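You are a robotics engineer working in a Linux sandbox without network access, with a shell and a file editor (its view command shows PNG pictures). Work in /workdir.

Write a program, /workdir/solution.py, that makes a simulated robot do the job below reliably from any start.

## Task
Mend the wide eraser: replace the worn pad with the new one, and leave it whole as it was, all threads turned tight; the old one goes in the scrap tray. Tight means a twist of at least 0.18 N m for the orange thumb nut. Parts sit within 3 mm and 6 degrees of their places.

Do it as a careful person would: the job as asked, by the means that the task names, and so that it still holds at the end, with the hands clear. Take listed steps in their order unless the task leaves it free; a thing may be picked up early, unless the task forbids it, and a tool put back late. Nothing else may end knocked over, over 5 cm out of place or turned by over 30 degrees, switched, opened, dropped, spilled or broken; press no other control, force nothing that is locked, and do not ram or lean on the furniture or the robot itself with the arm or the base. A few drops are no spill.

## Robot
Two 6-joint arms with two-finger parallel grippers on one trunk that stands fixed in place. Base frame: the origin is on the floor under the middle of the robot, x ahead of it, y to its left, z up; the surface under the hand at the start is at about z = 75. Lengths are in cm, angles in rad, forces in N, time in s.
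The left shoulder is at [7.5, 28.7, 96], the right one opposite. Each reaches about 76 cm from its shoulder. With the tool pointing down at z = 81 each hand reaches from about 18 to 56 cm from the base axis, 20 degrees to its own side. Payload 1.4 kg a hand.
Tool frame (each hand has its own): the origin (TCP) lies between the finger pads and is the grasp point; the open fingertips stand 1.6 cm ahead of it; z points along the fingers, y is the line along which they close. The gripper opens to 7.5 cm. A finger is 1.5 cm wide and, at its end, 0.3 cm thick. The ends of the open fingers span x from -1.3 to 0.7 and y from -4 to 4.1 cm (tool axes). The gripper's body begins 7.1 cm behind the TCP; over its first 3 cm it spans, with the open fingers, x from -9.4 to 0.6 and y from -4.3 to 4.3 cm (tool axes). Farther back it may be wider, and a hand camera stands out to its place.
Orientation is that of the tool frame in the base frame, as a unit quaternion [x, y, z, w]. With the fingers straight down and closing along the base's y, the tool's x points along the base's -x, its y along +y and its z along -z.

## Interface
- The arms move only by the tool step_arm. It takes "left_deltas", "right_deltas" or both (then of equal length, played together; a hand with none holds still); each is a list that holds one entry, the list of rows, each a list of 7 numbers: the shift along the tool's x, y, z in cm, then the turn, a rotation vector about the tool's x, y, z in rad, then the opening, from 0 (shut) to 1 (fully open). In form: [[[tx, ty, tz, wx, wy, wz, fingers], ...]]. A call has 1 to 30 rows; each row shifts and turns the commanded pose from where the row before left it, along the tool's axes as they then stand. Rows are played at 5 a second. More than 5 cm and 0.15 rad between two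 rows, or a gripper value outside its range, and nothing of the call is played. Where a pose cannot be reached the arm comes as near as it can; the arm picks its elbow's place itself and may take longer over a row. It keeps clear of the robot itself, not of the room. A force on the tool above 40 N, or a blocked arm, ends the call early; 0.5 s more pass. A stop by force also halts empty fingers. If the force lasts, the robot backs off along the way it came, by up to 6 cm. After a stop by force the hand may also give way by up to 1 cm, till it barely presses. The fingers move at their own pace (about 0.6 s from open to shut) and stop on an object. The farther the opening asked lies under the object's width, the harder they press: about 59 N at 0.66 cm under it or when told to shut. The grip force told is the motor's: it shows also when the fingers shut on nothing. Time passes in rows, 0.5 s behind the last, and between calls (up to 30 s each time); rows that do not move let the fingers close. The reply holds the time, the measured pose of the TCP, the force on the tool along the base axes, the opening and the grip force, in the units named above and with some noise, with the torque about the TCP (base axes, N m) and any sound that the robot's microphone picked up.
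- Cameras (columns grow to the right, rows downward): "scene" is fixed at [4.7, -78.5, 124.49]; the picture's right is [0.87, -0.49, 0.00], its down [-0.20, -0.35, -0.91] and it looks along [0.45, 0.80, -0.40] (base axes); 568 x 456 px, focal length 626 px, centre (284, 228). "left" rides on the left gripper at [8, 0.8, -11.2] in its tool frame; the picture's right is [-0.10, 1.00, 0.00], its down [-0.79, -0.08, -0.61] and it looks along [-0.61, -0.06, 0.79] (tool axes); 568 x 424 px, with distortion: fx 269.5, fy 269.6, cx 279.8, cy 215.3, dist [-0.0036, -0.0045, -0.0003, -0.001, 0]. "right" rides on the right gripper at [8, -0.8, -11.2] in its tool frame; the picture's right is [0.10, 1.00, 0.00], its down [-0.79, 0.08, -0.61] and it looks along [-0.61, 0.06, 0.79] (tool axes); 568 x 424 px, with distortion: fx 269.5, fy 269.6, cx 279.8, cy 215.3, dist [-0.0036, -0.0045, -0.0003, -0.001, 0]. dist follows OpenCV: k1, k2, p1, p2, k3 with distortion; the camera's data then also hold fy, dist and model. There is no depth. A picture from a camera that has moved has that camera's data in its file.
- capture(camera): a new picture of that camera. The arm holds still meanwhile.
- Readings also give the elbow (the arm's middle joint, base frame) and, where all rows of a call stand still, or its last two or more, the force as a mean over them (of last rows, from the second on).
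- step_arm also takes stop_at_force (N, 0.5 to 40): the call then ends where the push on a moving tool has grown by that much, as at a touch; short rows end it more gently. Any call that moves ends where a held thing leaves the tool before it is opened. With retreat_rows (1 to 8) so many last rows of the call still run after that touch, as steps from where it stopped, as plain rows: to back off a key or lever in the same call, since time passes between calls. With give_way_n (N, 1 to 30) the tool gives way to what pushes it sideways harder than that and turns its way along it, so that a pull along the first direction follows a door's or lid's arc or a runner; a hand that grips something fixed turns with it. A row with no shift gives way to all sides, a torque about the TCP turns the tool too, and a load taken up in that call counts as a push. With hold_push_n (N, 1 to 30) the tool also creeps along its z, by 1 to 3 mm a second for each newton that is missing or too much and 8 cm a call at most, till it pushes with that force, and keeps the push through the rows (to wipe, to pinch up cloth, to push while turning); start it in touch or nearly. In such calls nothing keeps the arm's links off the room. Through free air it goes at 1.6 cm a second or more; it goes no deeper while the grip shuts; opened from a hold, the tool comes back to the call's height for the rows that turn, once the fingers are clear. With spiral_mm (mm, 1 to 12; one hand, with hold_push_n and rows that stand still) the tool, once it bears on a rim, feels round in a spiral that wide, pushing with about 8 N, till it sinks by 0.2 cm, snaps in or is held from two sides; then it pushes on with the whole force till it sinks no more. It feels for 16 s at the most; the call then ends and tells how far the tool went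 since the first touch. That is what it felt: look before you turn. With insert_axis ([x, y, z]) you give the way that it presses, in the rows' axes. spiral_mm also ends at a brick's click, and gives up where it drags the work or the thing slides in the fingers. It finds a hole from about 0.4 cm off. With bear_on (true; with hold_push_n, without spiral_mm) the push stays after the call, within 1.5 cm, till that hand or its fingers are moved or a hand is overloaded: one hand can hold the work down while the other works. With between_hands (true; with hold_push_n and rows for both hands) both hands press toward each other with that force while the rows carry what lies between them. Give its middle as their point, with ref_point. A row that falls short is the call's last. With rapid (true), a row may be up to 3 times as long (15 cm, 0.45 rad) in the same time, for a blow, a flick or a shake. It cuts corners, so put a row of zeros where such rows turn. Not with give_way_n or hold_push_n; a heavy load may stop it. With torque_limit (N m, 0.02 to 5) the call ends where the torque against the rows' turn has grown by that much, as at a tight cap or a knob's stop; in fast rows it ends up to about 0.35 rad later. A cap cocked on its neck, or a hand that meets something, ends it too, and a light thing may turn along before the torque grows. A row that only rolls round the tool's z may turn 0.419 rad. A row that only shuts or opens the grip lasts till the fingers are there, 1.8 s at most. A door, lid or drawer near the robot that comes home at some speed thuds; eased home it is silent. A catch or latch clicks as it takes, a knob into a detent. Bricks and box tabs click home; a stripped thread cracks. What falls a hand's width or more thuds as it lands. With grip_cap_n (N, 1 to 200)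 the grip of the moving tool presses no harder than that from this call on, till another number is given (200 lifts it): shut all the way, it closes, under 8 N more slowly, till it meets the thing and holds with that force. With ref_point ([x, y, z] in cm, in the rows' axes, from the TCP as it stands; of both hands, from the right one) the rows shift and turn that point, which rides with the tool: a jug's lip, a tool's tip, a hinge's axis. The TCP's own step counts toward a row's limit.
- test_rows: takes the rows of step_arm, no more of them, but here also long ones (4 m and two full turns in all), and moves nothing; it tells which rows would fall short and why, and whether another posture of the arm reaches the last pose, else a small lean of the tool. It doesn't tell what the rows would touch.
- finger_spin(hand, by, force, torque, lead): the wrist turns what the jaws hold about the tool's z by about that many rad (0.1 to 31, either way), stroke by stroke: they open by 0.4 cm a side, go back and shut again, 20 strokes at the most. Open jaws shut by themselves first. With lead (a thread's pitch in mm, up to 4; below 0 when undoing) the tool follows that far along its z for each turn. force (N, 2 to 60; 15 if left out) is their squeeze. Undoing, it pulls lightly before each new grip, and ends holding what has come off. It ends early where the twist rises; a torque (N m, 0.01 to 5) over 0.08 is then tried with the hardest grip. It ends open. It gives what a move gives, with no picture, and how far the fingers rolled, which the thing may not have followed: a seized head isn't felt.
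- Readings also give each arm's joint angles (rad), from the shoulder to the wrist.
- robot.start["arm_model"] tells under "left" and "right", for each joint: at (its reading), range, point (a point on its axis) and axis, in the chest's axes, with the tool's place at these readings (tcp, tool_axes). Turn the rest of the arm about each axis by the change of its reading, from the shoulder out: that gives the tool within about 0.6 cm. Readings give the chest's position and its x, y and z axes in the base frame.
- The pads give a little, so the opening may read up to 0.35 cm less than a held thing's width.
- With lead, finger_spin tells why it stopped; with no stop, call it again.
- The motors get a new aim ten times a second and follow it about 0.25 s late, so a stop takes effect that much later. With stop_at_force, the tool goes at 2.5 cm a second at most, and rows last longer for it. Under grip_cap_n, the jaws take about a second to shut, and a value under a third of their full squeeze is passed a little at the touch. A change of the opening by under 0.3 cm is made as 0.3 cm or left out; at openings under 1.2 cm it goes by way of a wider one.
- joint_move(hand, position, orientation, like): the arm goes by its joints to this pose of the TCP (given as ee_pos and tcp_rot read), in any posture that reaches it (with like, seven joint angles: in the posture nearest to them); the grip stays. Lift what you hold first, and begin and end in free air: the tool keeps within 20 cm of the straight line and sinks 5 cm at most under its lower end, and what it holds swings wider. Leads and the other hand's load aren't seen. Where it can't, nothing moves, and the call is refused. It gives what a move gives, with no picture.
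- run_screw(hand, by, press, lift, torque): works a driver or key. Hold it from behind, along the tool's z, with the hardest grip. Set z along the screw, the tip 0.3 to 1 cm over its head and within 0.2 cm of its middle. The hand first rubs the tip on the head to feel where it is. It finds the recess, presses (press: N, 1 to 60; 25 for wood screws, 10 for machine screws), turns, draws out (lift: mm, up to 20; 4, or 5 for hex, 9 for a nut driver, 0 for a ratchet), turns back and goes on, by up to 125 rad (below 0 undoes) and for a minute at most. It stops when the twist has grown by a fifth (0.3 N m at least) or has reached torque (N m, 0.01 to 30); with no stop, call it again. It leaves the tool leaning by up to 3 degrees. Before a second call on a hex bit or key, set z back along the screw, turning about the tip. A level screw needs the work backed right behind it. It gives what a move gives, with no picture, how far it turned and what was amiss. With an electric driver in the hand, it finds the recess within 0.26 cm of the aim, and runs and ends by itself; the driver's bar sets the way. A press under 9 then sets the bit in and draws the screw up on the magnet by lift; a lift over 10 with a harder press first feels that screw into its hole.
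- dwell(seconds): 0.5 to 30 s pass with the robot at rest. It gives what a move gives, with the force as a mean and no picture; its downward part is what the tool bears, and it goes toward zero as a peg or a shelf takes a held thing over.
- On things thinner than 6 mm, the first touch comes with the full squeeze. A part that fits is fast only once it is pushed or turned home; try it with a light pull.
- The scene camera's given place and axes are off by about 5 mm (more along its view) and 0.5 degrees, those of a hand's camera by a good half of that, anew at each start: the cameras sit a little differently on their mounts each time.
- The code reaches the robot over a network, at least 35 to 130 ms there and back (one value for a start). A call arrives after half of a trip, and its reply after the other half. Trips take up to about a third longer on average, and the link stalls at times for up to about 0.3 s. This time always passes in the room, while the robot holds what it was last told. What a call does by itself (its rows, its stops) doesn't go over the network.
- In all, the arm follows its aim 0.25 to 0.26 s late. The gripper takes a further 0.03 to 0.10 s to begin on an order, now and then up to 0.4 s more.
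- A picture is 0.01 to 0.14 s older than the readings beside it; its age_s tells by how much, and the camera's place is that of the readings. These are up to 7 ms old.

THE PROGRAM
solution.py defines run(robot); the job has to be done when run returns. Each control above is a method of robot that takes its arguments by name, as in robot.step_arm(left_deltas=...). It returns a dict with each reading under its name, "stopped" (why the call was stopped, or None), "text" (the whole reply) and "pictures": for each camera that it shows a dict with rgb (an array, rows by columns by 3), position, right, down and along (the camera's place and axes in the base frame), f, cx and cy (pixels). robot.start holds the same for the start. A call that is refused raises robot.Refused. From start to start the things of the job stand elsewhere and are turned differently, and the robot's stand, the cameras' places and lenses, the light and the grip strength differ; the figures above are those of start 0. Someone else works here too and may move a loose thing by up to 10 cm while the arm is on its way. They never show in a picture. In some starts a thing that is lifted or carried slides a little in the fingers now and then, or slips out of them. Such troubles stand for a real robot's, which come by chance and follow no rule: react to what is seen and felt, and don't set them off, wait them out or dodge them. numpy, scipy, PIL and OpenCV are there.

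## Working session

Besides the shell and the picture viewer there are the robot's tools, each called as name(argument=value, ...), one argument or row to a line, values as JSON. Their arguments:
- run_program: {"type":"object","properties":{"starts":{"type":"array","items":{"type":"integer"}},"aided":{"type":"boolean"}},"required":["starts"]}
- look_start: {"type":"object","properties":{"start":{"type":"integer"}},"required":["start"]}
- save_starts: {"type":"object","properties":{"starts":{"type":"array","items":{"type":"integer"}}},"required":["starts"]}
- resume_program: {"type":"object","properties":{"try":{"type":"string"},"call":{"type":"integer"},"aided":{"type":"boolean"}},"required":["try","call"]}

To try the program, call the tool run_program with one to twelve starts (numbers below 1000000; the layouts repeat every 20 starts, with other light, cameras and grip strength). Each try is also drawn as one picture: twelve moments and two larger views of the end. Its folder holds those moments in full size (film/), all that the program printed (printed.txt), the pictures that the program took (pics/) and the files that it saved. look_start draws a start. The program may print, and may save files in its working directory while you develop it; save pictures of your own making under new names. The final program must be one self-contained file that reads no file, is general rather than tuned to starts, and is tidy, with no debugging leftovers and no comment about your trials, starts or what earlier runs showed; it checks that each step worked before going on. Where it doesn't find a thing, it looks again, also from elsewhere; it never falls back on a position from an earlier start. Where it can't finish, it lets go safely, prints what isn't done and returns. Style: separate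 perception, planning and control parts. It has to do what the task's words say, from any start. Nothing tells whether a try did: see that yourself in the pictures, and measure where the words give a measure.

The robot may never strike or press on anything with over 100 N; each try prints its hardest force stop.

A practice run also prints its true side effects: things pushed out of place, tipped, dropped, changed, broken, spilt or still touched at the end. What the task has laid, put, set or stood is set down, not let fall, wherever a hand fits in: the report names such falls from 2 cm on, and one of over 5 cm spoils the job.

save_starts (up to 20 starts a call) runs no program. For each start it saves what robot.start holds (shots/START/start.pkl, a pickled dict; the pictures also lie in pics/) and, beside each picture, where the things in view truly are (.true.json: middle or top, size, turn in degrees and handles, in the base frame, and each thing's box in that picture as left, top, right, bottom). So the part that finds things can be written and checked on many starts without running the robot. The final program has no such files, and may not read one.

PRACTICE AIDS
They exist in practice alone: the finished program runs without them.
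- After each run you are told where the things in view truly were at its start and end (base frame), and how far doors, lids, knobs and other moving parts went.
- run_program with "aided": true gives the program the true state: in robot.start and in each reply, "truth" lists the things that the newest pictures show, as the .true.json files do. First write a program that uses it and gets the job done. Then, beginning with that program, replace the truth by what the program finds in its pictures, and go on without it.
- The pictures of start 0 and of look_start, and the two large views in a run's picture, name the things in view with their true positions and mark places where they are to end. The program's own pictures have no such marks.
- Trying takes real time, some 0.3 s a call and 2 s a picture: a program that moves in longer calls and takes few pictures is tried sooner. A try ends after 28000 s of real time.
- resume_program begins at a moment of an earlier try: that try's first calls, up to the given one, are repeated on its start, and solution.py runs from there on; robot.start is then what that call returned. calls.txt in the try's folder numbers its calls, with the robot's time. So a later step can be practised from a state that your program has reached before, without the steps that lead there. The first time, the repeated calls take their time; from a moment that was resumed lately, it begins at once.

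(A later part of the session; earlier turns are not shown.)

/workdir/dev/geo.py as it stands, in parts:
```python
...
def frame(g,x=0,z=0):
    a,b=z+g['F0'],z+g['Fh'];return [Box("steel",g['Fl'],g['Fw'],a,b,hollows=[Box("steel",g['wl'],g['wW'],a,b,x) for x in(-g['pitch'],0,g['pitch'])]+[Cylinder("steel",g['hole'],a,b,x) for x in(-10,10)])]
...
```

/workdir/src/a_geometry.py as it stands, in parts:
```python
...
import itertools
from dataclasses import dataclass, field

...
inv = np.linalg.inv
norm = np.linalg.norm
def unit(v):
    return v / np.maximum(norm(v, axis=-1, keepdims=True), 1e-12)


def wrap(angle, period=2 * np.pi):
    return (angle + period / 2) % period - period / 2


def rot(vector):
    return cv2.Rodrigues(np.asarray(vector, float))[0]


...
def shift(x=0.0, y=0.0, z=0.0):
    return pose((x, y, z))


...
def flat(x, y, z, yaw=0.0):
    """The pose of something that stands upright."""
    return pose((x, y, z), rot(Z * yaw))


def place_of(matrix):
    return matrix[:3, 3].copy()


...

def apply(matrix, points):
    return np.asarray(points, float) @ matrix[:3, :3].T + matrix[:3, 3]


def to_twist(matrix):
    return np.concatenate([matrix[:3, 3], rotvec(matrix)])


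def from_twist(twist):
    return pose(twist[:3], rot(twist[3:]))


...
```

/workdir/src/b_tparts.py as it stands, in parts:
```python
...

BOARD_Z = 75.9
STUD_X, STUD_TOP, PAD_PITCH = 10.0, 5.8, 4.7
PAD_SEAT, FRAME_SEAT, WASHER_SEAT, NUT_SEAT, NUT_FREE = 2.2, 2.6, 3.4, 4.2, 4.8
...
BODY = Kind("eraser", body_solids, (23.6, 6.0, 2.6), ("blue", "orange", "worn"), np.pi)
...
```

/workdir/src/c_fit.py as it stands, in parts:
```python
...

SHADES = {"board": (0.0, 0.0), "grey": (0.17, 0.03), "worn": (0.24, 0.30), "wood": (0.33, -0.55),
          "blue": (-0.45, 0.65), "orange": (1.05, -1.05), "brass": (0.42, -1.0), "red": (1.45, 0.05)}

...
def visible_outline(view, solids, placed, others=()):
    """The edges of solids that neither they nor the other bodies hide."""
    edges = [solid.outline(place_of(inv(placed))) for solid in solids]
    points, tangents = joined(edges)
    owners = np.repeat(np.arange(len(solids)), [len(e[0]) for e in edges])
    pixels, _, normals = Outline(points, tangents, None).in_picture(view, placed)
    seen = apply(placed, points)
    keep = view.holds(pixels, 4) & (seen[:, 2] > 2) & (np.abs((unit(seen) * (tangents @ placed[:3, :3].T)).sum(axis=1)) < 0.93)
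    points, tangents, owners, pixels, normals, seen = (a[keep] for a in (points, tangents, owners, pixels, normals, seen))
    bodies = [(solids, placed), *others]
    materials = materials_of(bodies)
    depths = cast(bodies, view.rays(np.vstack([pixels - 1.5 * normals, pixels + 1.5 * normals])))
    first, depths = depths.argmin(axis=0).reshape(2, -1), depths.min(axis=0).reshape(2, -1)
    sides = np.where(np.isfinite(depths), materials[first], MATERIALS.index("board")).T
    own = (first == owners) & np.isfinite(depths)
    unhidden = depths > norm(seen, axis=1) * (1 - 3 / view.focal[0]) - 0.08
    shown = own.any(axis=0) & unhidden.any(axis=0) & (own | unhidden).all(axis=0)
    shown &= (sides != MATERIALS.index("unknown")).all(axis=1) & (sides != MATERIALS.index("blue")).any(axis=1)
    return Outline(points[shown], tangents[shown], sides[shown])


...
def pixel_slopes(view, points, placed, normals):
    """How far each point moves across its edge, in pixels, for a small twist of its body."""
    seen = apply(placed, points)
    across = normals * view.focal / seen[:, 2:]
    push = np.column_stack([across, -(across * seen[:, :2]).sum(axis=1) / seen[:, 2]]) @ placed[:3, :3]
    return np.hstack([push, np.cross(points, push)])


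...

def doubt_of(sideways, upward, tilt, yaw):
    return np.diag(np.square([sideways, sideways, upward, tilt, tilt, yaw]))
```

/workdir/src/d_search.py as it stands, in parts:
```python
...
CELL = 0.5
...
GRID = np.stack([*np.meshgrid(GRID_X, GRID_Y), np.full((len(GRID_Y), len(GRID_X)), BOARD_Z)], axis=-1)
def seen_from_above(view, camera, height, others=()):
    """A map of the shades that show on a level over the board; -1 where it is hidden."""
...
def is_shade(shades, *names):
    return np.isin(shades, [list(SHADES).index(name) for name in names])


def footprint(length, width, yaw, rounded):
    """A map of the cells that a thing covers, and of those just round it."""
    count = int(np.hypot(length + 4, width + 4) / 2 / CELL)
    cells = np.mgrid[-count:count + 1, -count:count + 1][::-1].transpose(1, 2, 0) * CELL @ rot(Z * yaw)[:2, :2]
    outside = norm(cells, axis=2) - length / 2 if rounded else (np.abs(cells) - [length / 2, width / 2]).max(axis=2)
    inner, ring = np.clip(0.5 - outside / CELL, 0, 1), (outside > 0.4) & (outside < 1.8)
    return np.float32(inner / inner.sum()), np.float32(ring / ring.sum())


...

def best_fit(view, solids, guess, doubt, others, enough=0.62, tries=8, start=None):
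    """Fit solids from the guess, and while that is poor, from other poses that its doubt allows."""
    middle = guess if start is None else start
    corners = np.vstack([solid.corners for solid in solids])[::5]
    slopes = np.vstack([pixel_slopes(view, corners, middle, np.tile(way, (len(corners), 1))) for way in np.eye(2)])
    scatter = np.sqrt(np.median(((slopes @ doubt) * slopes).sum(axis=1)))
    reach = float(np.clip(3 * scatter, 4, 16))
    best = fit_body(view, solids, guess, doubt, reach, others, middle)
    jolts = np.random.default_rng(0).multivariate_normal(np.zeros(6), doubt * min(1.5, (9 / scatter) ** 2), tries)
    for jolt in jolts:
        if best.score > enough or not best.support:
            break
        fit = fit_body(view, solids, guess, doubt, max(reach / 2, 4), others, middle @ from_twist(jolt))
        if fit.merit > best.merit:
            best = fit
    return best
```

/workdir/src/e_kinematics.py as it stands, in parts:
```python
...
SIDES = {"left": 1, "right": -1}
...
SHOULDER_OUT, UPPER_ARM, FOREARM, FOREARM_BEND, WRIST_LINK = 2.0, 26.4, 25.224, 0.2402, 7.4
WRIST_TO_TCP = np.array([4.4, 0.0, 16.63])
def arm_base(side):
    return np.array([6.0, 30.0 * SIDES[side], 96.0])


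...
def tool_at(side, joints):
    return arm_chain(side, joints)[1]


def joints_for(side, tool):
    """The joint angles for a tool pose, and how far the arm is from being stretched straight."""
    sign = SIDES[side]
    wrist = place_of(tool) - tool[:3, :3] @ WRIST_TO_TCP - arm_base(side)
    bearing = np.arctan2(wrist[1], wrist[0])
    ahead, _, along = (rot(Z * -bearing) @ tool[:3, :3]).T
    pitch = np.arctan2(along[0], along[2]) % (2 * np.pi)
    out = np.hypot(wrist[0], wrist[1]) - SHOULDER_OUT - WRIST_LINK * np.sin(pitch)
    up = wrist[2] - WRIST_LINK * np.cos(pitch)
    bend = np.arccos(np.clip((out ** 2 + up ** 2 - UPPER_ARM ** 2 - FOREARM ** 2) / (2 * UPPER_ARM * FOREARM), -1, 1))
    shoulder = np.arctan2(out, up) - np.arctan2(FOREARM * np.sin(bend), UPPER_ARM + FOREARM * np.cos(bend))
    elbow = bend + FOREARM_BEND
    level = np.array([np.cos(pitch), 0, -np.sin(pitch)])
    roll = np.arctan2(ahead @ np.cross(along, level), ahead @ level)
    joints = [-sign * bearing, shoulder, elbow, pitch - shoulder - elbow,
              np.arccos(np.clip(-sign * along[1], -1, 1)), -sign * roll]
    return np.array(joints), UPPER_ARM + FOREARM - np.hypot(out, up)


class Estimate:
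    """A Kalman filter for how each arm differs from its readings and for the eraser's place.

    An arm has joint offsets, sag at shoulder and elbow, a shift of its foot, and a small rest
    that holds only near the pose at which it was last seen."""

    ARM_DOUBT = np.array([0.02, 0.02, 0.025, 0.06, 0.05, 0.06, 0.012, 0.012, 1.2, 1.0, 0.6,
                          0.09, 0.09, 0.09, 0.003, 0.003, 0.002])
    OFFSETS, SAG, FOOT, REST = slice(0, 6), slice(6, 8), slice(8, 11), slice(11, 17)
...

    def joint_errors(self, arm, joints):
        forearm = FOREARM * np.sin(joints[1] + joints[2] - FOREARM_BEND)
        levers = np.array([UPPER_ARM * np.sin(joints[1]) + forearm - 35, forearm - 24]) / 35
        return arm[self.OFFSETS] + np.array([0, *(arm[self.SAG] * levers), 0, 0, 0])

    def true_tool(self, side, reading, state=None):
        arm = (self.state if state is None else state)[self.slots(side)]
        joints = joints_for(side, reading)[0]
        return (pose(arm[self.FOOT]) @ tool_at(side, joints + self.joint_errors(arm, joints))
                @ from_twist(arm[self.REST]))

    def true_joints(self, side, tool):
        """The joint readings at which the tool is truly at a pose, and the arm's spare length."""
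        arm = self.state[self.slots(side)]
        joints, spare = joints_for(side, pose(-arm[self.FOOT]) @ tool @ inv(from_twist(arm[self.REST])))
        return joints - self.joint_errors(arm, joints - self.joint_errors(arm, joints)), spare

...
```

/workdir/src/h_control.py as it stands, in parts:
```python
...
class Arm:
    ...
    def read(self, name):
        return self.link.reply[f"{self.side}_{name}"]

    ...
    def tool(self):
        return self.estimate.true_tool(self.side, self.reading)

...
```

View /workdir/v/a.png

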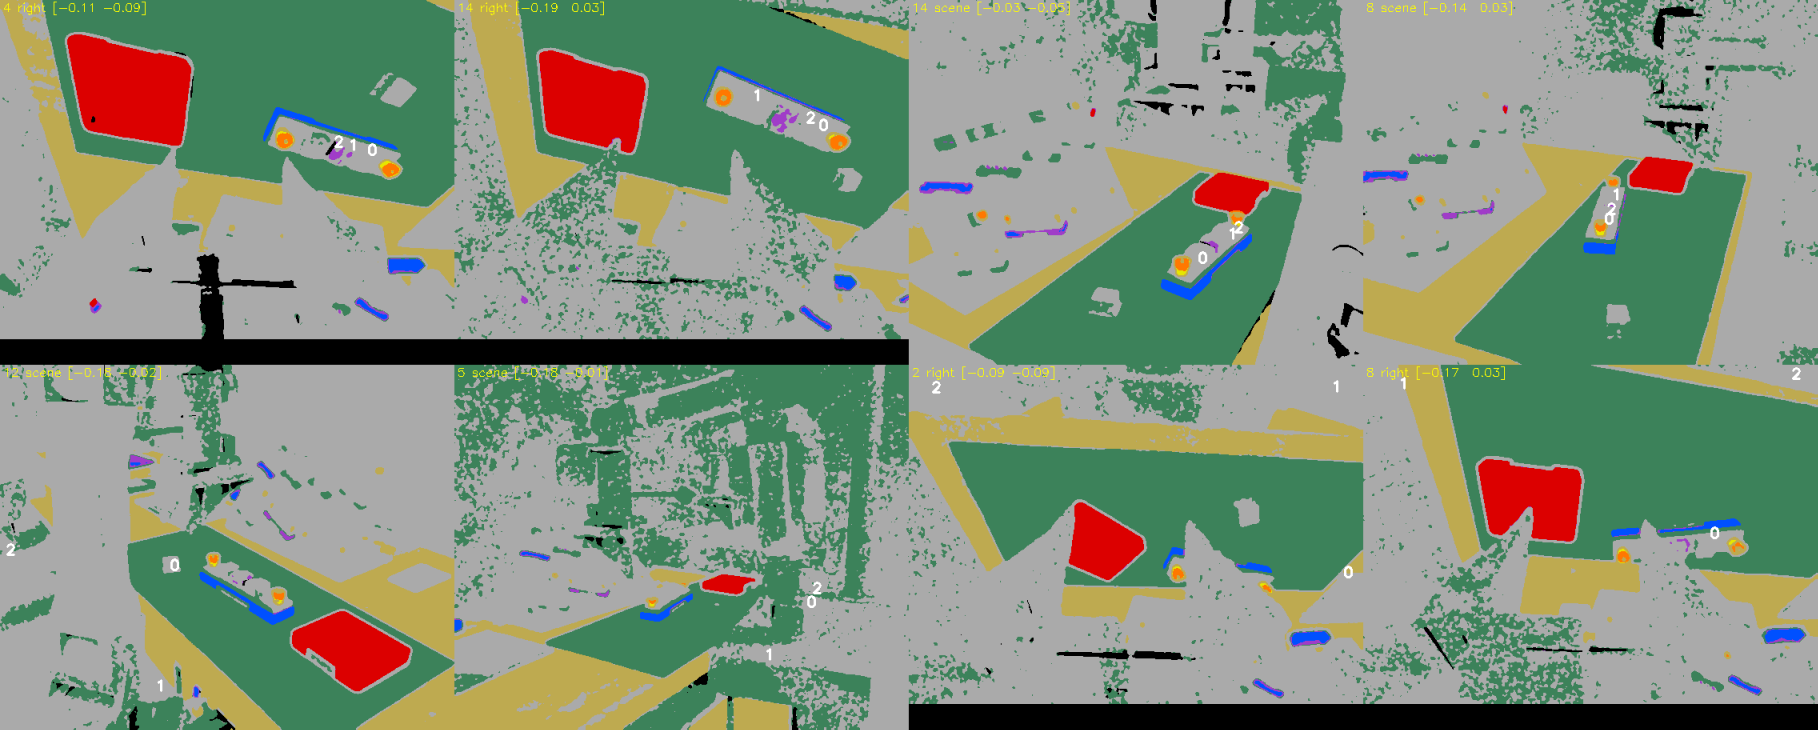

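```bash
cd /workdir && python3 - <<'E'
s=open('src/c_fit.py').read()
s=s.replace('''SHADES = {"board": (0.0, 0.0), "grey": (0.17, 0.03), "worn": (0.24, 0.30), "wood": (0.33, -0.55),
          "blue": (-0.45, 0.65), "orange": (1.05, -1.05), "brass": (0.42, -1.0), "red": (1.45, 0.05)}''','''SHADES = {"board": (0.0, 0.0), "grey": (0.125, 0.03), "worn": (0.24, 0.30), "wood": (0.33, -0.55),
          "blue": (-0.22, 0.38), "orange": (1.05, -1.05), "brass": (0.42, -1.0), "red": (1.45, 0.05)}''')
open('src/c_fit.py','w').write(s)

s=open('src/d_search.py').read()
a=s.index('def footprint(');b=s.index('def best_fit(')
s=s[:a]+'''def footprint(size, yaw, rounded):
    """Weights for the cells that a thing surely covers, and for those just round it."""
    count = int(np.hypot(size[0] + 4, size[1] + 4) / 2 / CELL)
    cells = np.mgrid[-count:count + 1, -count:count + 1][::-1].transpose(1, 2, 0) * CELL @ rot(Z * yaw)[:2, :2]
    outside = norm(cells, axis=2) - size[0] / 2 if rounded else (np.abs(cells) - np.array(size[:2]) / 2).max(axis=2)
    inner, ring = np.clip(0.5 - (outside + 0.08 * min(size[:2])) / CELL, 0, 1), (outside > 0.3) & (outside < 1.6)
    return inner / inner.sum(), ring / ring.sum()


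def summed(evidence, weights):
    return cv2.filter2D(np.float32(evidence), -1, np.float32(weights), borderType=cv2.BORDER_CONSTANT)


def peaks(scores, yaws, apart, count, least):
    """Upright poses at the highest of scores, which has one map for each yaw."""
    places = []
    while len(places) < count and scores.max() > least:
        turned, row, column = np.unravel_index(scores.argmax(), scores.shape)
        places.append(flat(*GRID[row, column], yaws[turned]))
        scores[:, norm(GRID - GRID[row, column], axis=2) < apart] = least
    return places


def likely_places(view, camera, kind, others=(), count=3):
    """Upright poses on the board at which the picture's colours suggest a thing, the best first."""
    levels = np.array([seen_from_above(view, camera, share * kind.size[2], others) for share in (0.2, 0.85)])
    bare = is_shade(levels, "board").any(axis=0)
    own = is_shade(levels, *kind.shades).any(axis=0) & ~bare
    inside = 1.0 * own - 0.7 * bare
    if kind is BODY:
        inside += 0.5 * is_shade(levels, "grey").all(axis=0)
    yaws = [0.0] if kind.round else np.linspace(0, np.pi, 6 if kind.size[0] < 10 else 24, endpoint=False)
    shapes = [footprint(kind.size, yaw, kind.round) for yaw in yaws]
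    scores = [summed(inside, inner) + summed(1.0 * bare - own, ring) - 2 * (summed(own, inner) < 0.05) for inner, ring in shapes]
    return peaks(np.array(scores), yaws, 0.6 * kind.size[1], count, 0.45)


def board_place(evidence):
    """The board's pose from a map that is positive where it showed and negative where the desk did."""
    yaws = np.radians(np.arange(-140, -39, 2))
    scores = [summed(evidence, np.minimum(inner * inner.size, 1) - 3.0 * (ring > 0))
              for inner, ring in (footprint(np.add(BOARD_SIZE, 5.6), yaw, False) for yaw in yaws)]
    return peaks(np.array(scores), yaws, 1.0, 1, -np.inf)[0]


'''+s[b:]
# the board is matched by a plain rectangle
a=s.index('def board_place(');b=s.index('def best_fit(')
s=s[:a]+'''def board_place(evidence):
    """The board's pose from a map that is positive where it showed and negative where the desk did."""
    yaws = np.radians(np.arange(-150, -29, 2))
    scores = [summed(evidence, np.clip(0.5 - beyond(BOARD_SIZE, yaw) / CELL, 0, 1)) for yaw in yaws]
    return peaks(np.array(scores), yaws, 1.0, 1, -np.inf)[0]


'''+s[b:]
a=s.index('def footprint(');b=s.index('def summed(')
s=s[:a]+'''def beyond(size, yaw, rounded=False):
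    """A small map of how far each cell lies outside a thing in its middle."""
    count = int(np.hypot(size[0] + 4, size[1] + 4) / 2 / CELL)
    cells = np.mgrid[-count:count + 1, -count:count + 1][::-1].transpose(1, 2, 0) * CELL @ rot(Z * yaw)[:2, :2]
    return norm(cells, axis=2) - size[0] / 2 if rounded else (np.abs(cells) - np.array(size[:2]) / 2).max(axis=2)


def footprint(kind, yaw):
    """Weights for the cells that a thing surely covers, and for those just round it."""
    outside = beyond(kind.size, yaw, kind.round)
    inner, ring = np.clip(0.5 - (outside + 0.3) / CELL, 0, 1), (outside > 0.3) & (outside < 1.6)
    return inner / inner.sum(), ring / ring.sum()


'''+s[b:]
s=s.replace("footprint(kind.size, yaw, kind.round) for yaw","footprint(kind, yaw) for yaw")
open('src/d_search.py','w').write(s)

s=open('src/b_tparts.py').read()
s=s.replace("BOARD_Z = 75.9\n","BOARD_Z, BOARD_SIZE = 75.9, (76.0, 32.0)\n")
open('src/b_tparts.py','w').write(s)

s=open('src/a_geometry.py').read()
s=s.replace("from dataclasses import dataclass, field","from dataclasses import dataclass")
s=s.replace('''def place_of(matrix):
    return matrix[:3, 3].copy()
''','''def raised(matrix, height):
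    return shift(z=height) @ matrix


def place_of(matrix):
    return matrix[..., :3, 3].copy()
''').replace('''def apply(matrix, points):
    return np.asarray(points, float) @ matrix[:3, :3].T + matrix[:3, 3]
''','''def apply(matrix, points):
    """Points moved by a pose, or by each of a stack of poses."""
    return np.asarray(points, float) @ matrix[..., :3, :3].swapaxes(-1, -2) + matrix[..., None, :3, 3]
''').replace('''def wrap(angle''','''def dot(a, b):
    return (a * b).sum(axis=-1)


def wrap(angle''')
s+='''

def doubt_of(sideways, upward, tilt, yaw):
    """The covariance of a pose, as a twist in its own frame."""
    return np.diag(np.square([sideways, sideways, upward, tilt, tilt, yaw]))


def carried(doubt, placed):
    """A frame's doubt as that of a second frame, which is placed in the first."""
    back = inv(placed)
    slopes = np.kron(np.eye(2), back[:3, :3])
    slopes[:3, 3:] = np.cross(place_of(back), back[:3, :3].T).T
    return slopes @ doubt @ slopes.T
'''
open('src/a_geometry.py','w').write(s)
s=open('src/c_fit.py').read()
s=s[:s.index('\n\ndef doubt_of(')]
s=s.replace("(np.abs((unit(seen) * (tangents @ placed[:3, :3].T)).sum(axis=1)) < 0.93)","(np.abs(dot(unit(seen), tangents @ placed[:3, :3].T)) < 0.93)").replace("-(across * seen[:, :2]).sum(axis=1) / seen[:, 2]","-dot(across, seen[:, :2]) / seen[:, 2]")
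open('src/c_fit.py','w').write(s)

s=open('src/e_kinematics.py').read()
a=s.index('def joints_for(');b=s.index('class Estimate')
s=s[:a]+'''def joints_for(side, tool):
    """The joint angles for a tool pose or a stack of them, and the length that the arm has to spare."""
    sign = SIDES[side]
    wrist = place_of(tool) - tool[..., :3, :3] @ WRIST_TO_TCP - arm_base(side)
    outward = unit(wrist * [1, 1, 0])
    leftward = outward[..., [1, 0, 2]] * [-1, 1, 0]
    ahead, aside, along = (tool[..., :3, k] for k in range(3))
    pitch = np.arctan2(dot(along, outward), along[..., 2]) % (2 * np.pi)
    out = dot(wrist, outward) - SHOULDER_OUT - WRIST_LINK * np.sin(pitch)
    up = wrist[..., 2] - WRIST_LINK * np.cos(pitch)
    bend = np.arccos(np.clip((out ** 2 + up ** 2 - UPPER_ARM ** 2 - FOREARM ** 2) / (2 * UPPER_ARM * FOREARM), -1, 1))
    shoulder = np.arctan2(out, up) - np.arctan2(FOREARM * np.sin(bend), UPPER_ARM + FOREARM * np.cos(bend))
    elbow = bend + FOREARM_BEND
    level = np.cos(pitch)[..., None] * outward - np.sin(pitch)[..., None] * Z
    joints = [-sign * np.arctan2(outward[..., 1], outward[..., 0]), shoulder, elbow, pitch - shoulder - elbow,
              np.arccos(np.clip(-sign * dot(along, leftward), -1, 1)), sign * np.arctan2(dot(aside, level), dot(ahead, level))]
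    return np.stack(joints, axis=-1), UPPER_ARM + FOREARM - np.hypot(out, up)


'''+s[b:]
a=s.index('    def joint_errors(');b=s.index('    def true_tool(')
s=s[:a]+'''    def joint_errors(self, arm, joints):
        forearm = FOREARM * np.sin(joints[..., 1] + joints[..., 2] - FOREARM_BEND)
        levers = np.stack([UPPER_ARM * np.sin(joints[..., 1]) + forearm - 35, forearm - 24], axis=-1) / 35
        return arm[self.OFFSETS] + (arm[self.SAG] * levers) @ np.eye(6)[1:3]

'''+s[b:]
open('src/e_kinematics.py','w').write(s)
E
cd dev; cat > /tmp/a.py <<'E'
from lg import *
rng=np.random.default_rng(0)
for h in SIDES:
    Q=np.array([0,.6,1.5,.8,1.57,0])+rng.uniform(-.5,.5,(5,6));T=np.array([tool_at(h,q) for q in Q]);print(abs(joints_for(h,T)[0]-Q).max(),abs(joints_for(h,T[0])[0]-Q[0]).max(),Estimate().true_joints(h,T)[0].shape)
M=from_twist(rng.normal(size=6));x=rng.normal(size=6)*1e-4;y=to_twist(inv(M)@from_twist(x)@M);print(abs(carried(np.outer(x,x),M)-np.outer(y,y)).max()/abs(np.outer(y,y)).max())
print(apply(M,[1,2,3]).shape,apply(M,np.zeros((4,3))).shape,apply(T,np.zeros((4,3))).shape)
E
./py /tmp/a.py; grep -rn "test_rows" /workdir/runs/*/solution.py | head -3; grep -rn "would\b" /workdir/runs/00[2-8]*/printed.txt | head -5 | cut -c1-600
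```

```text
6.661338147750939e-16 6.661338147750939e-16 (5, 6)
6.661338147750939e-16 2.220446049250313e-16 (5, 6)
8.285967103120292e-05
(1, 3) (4, 3) (5, 4, 3)
```

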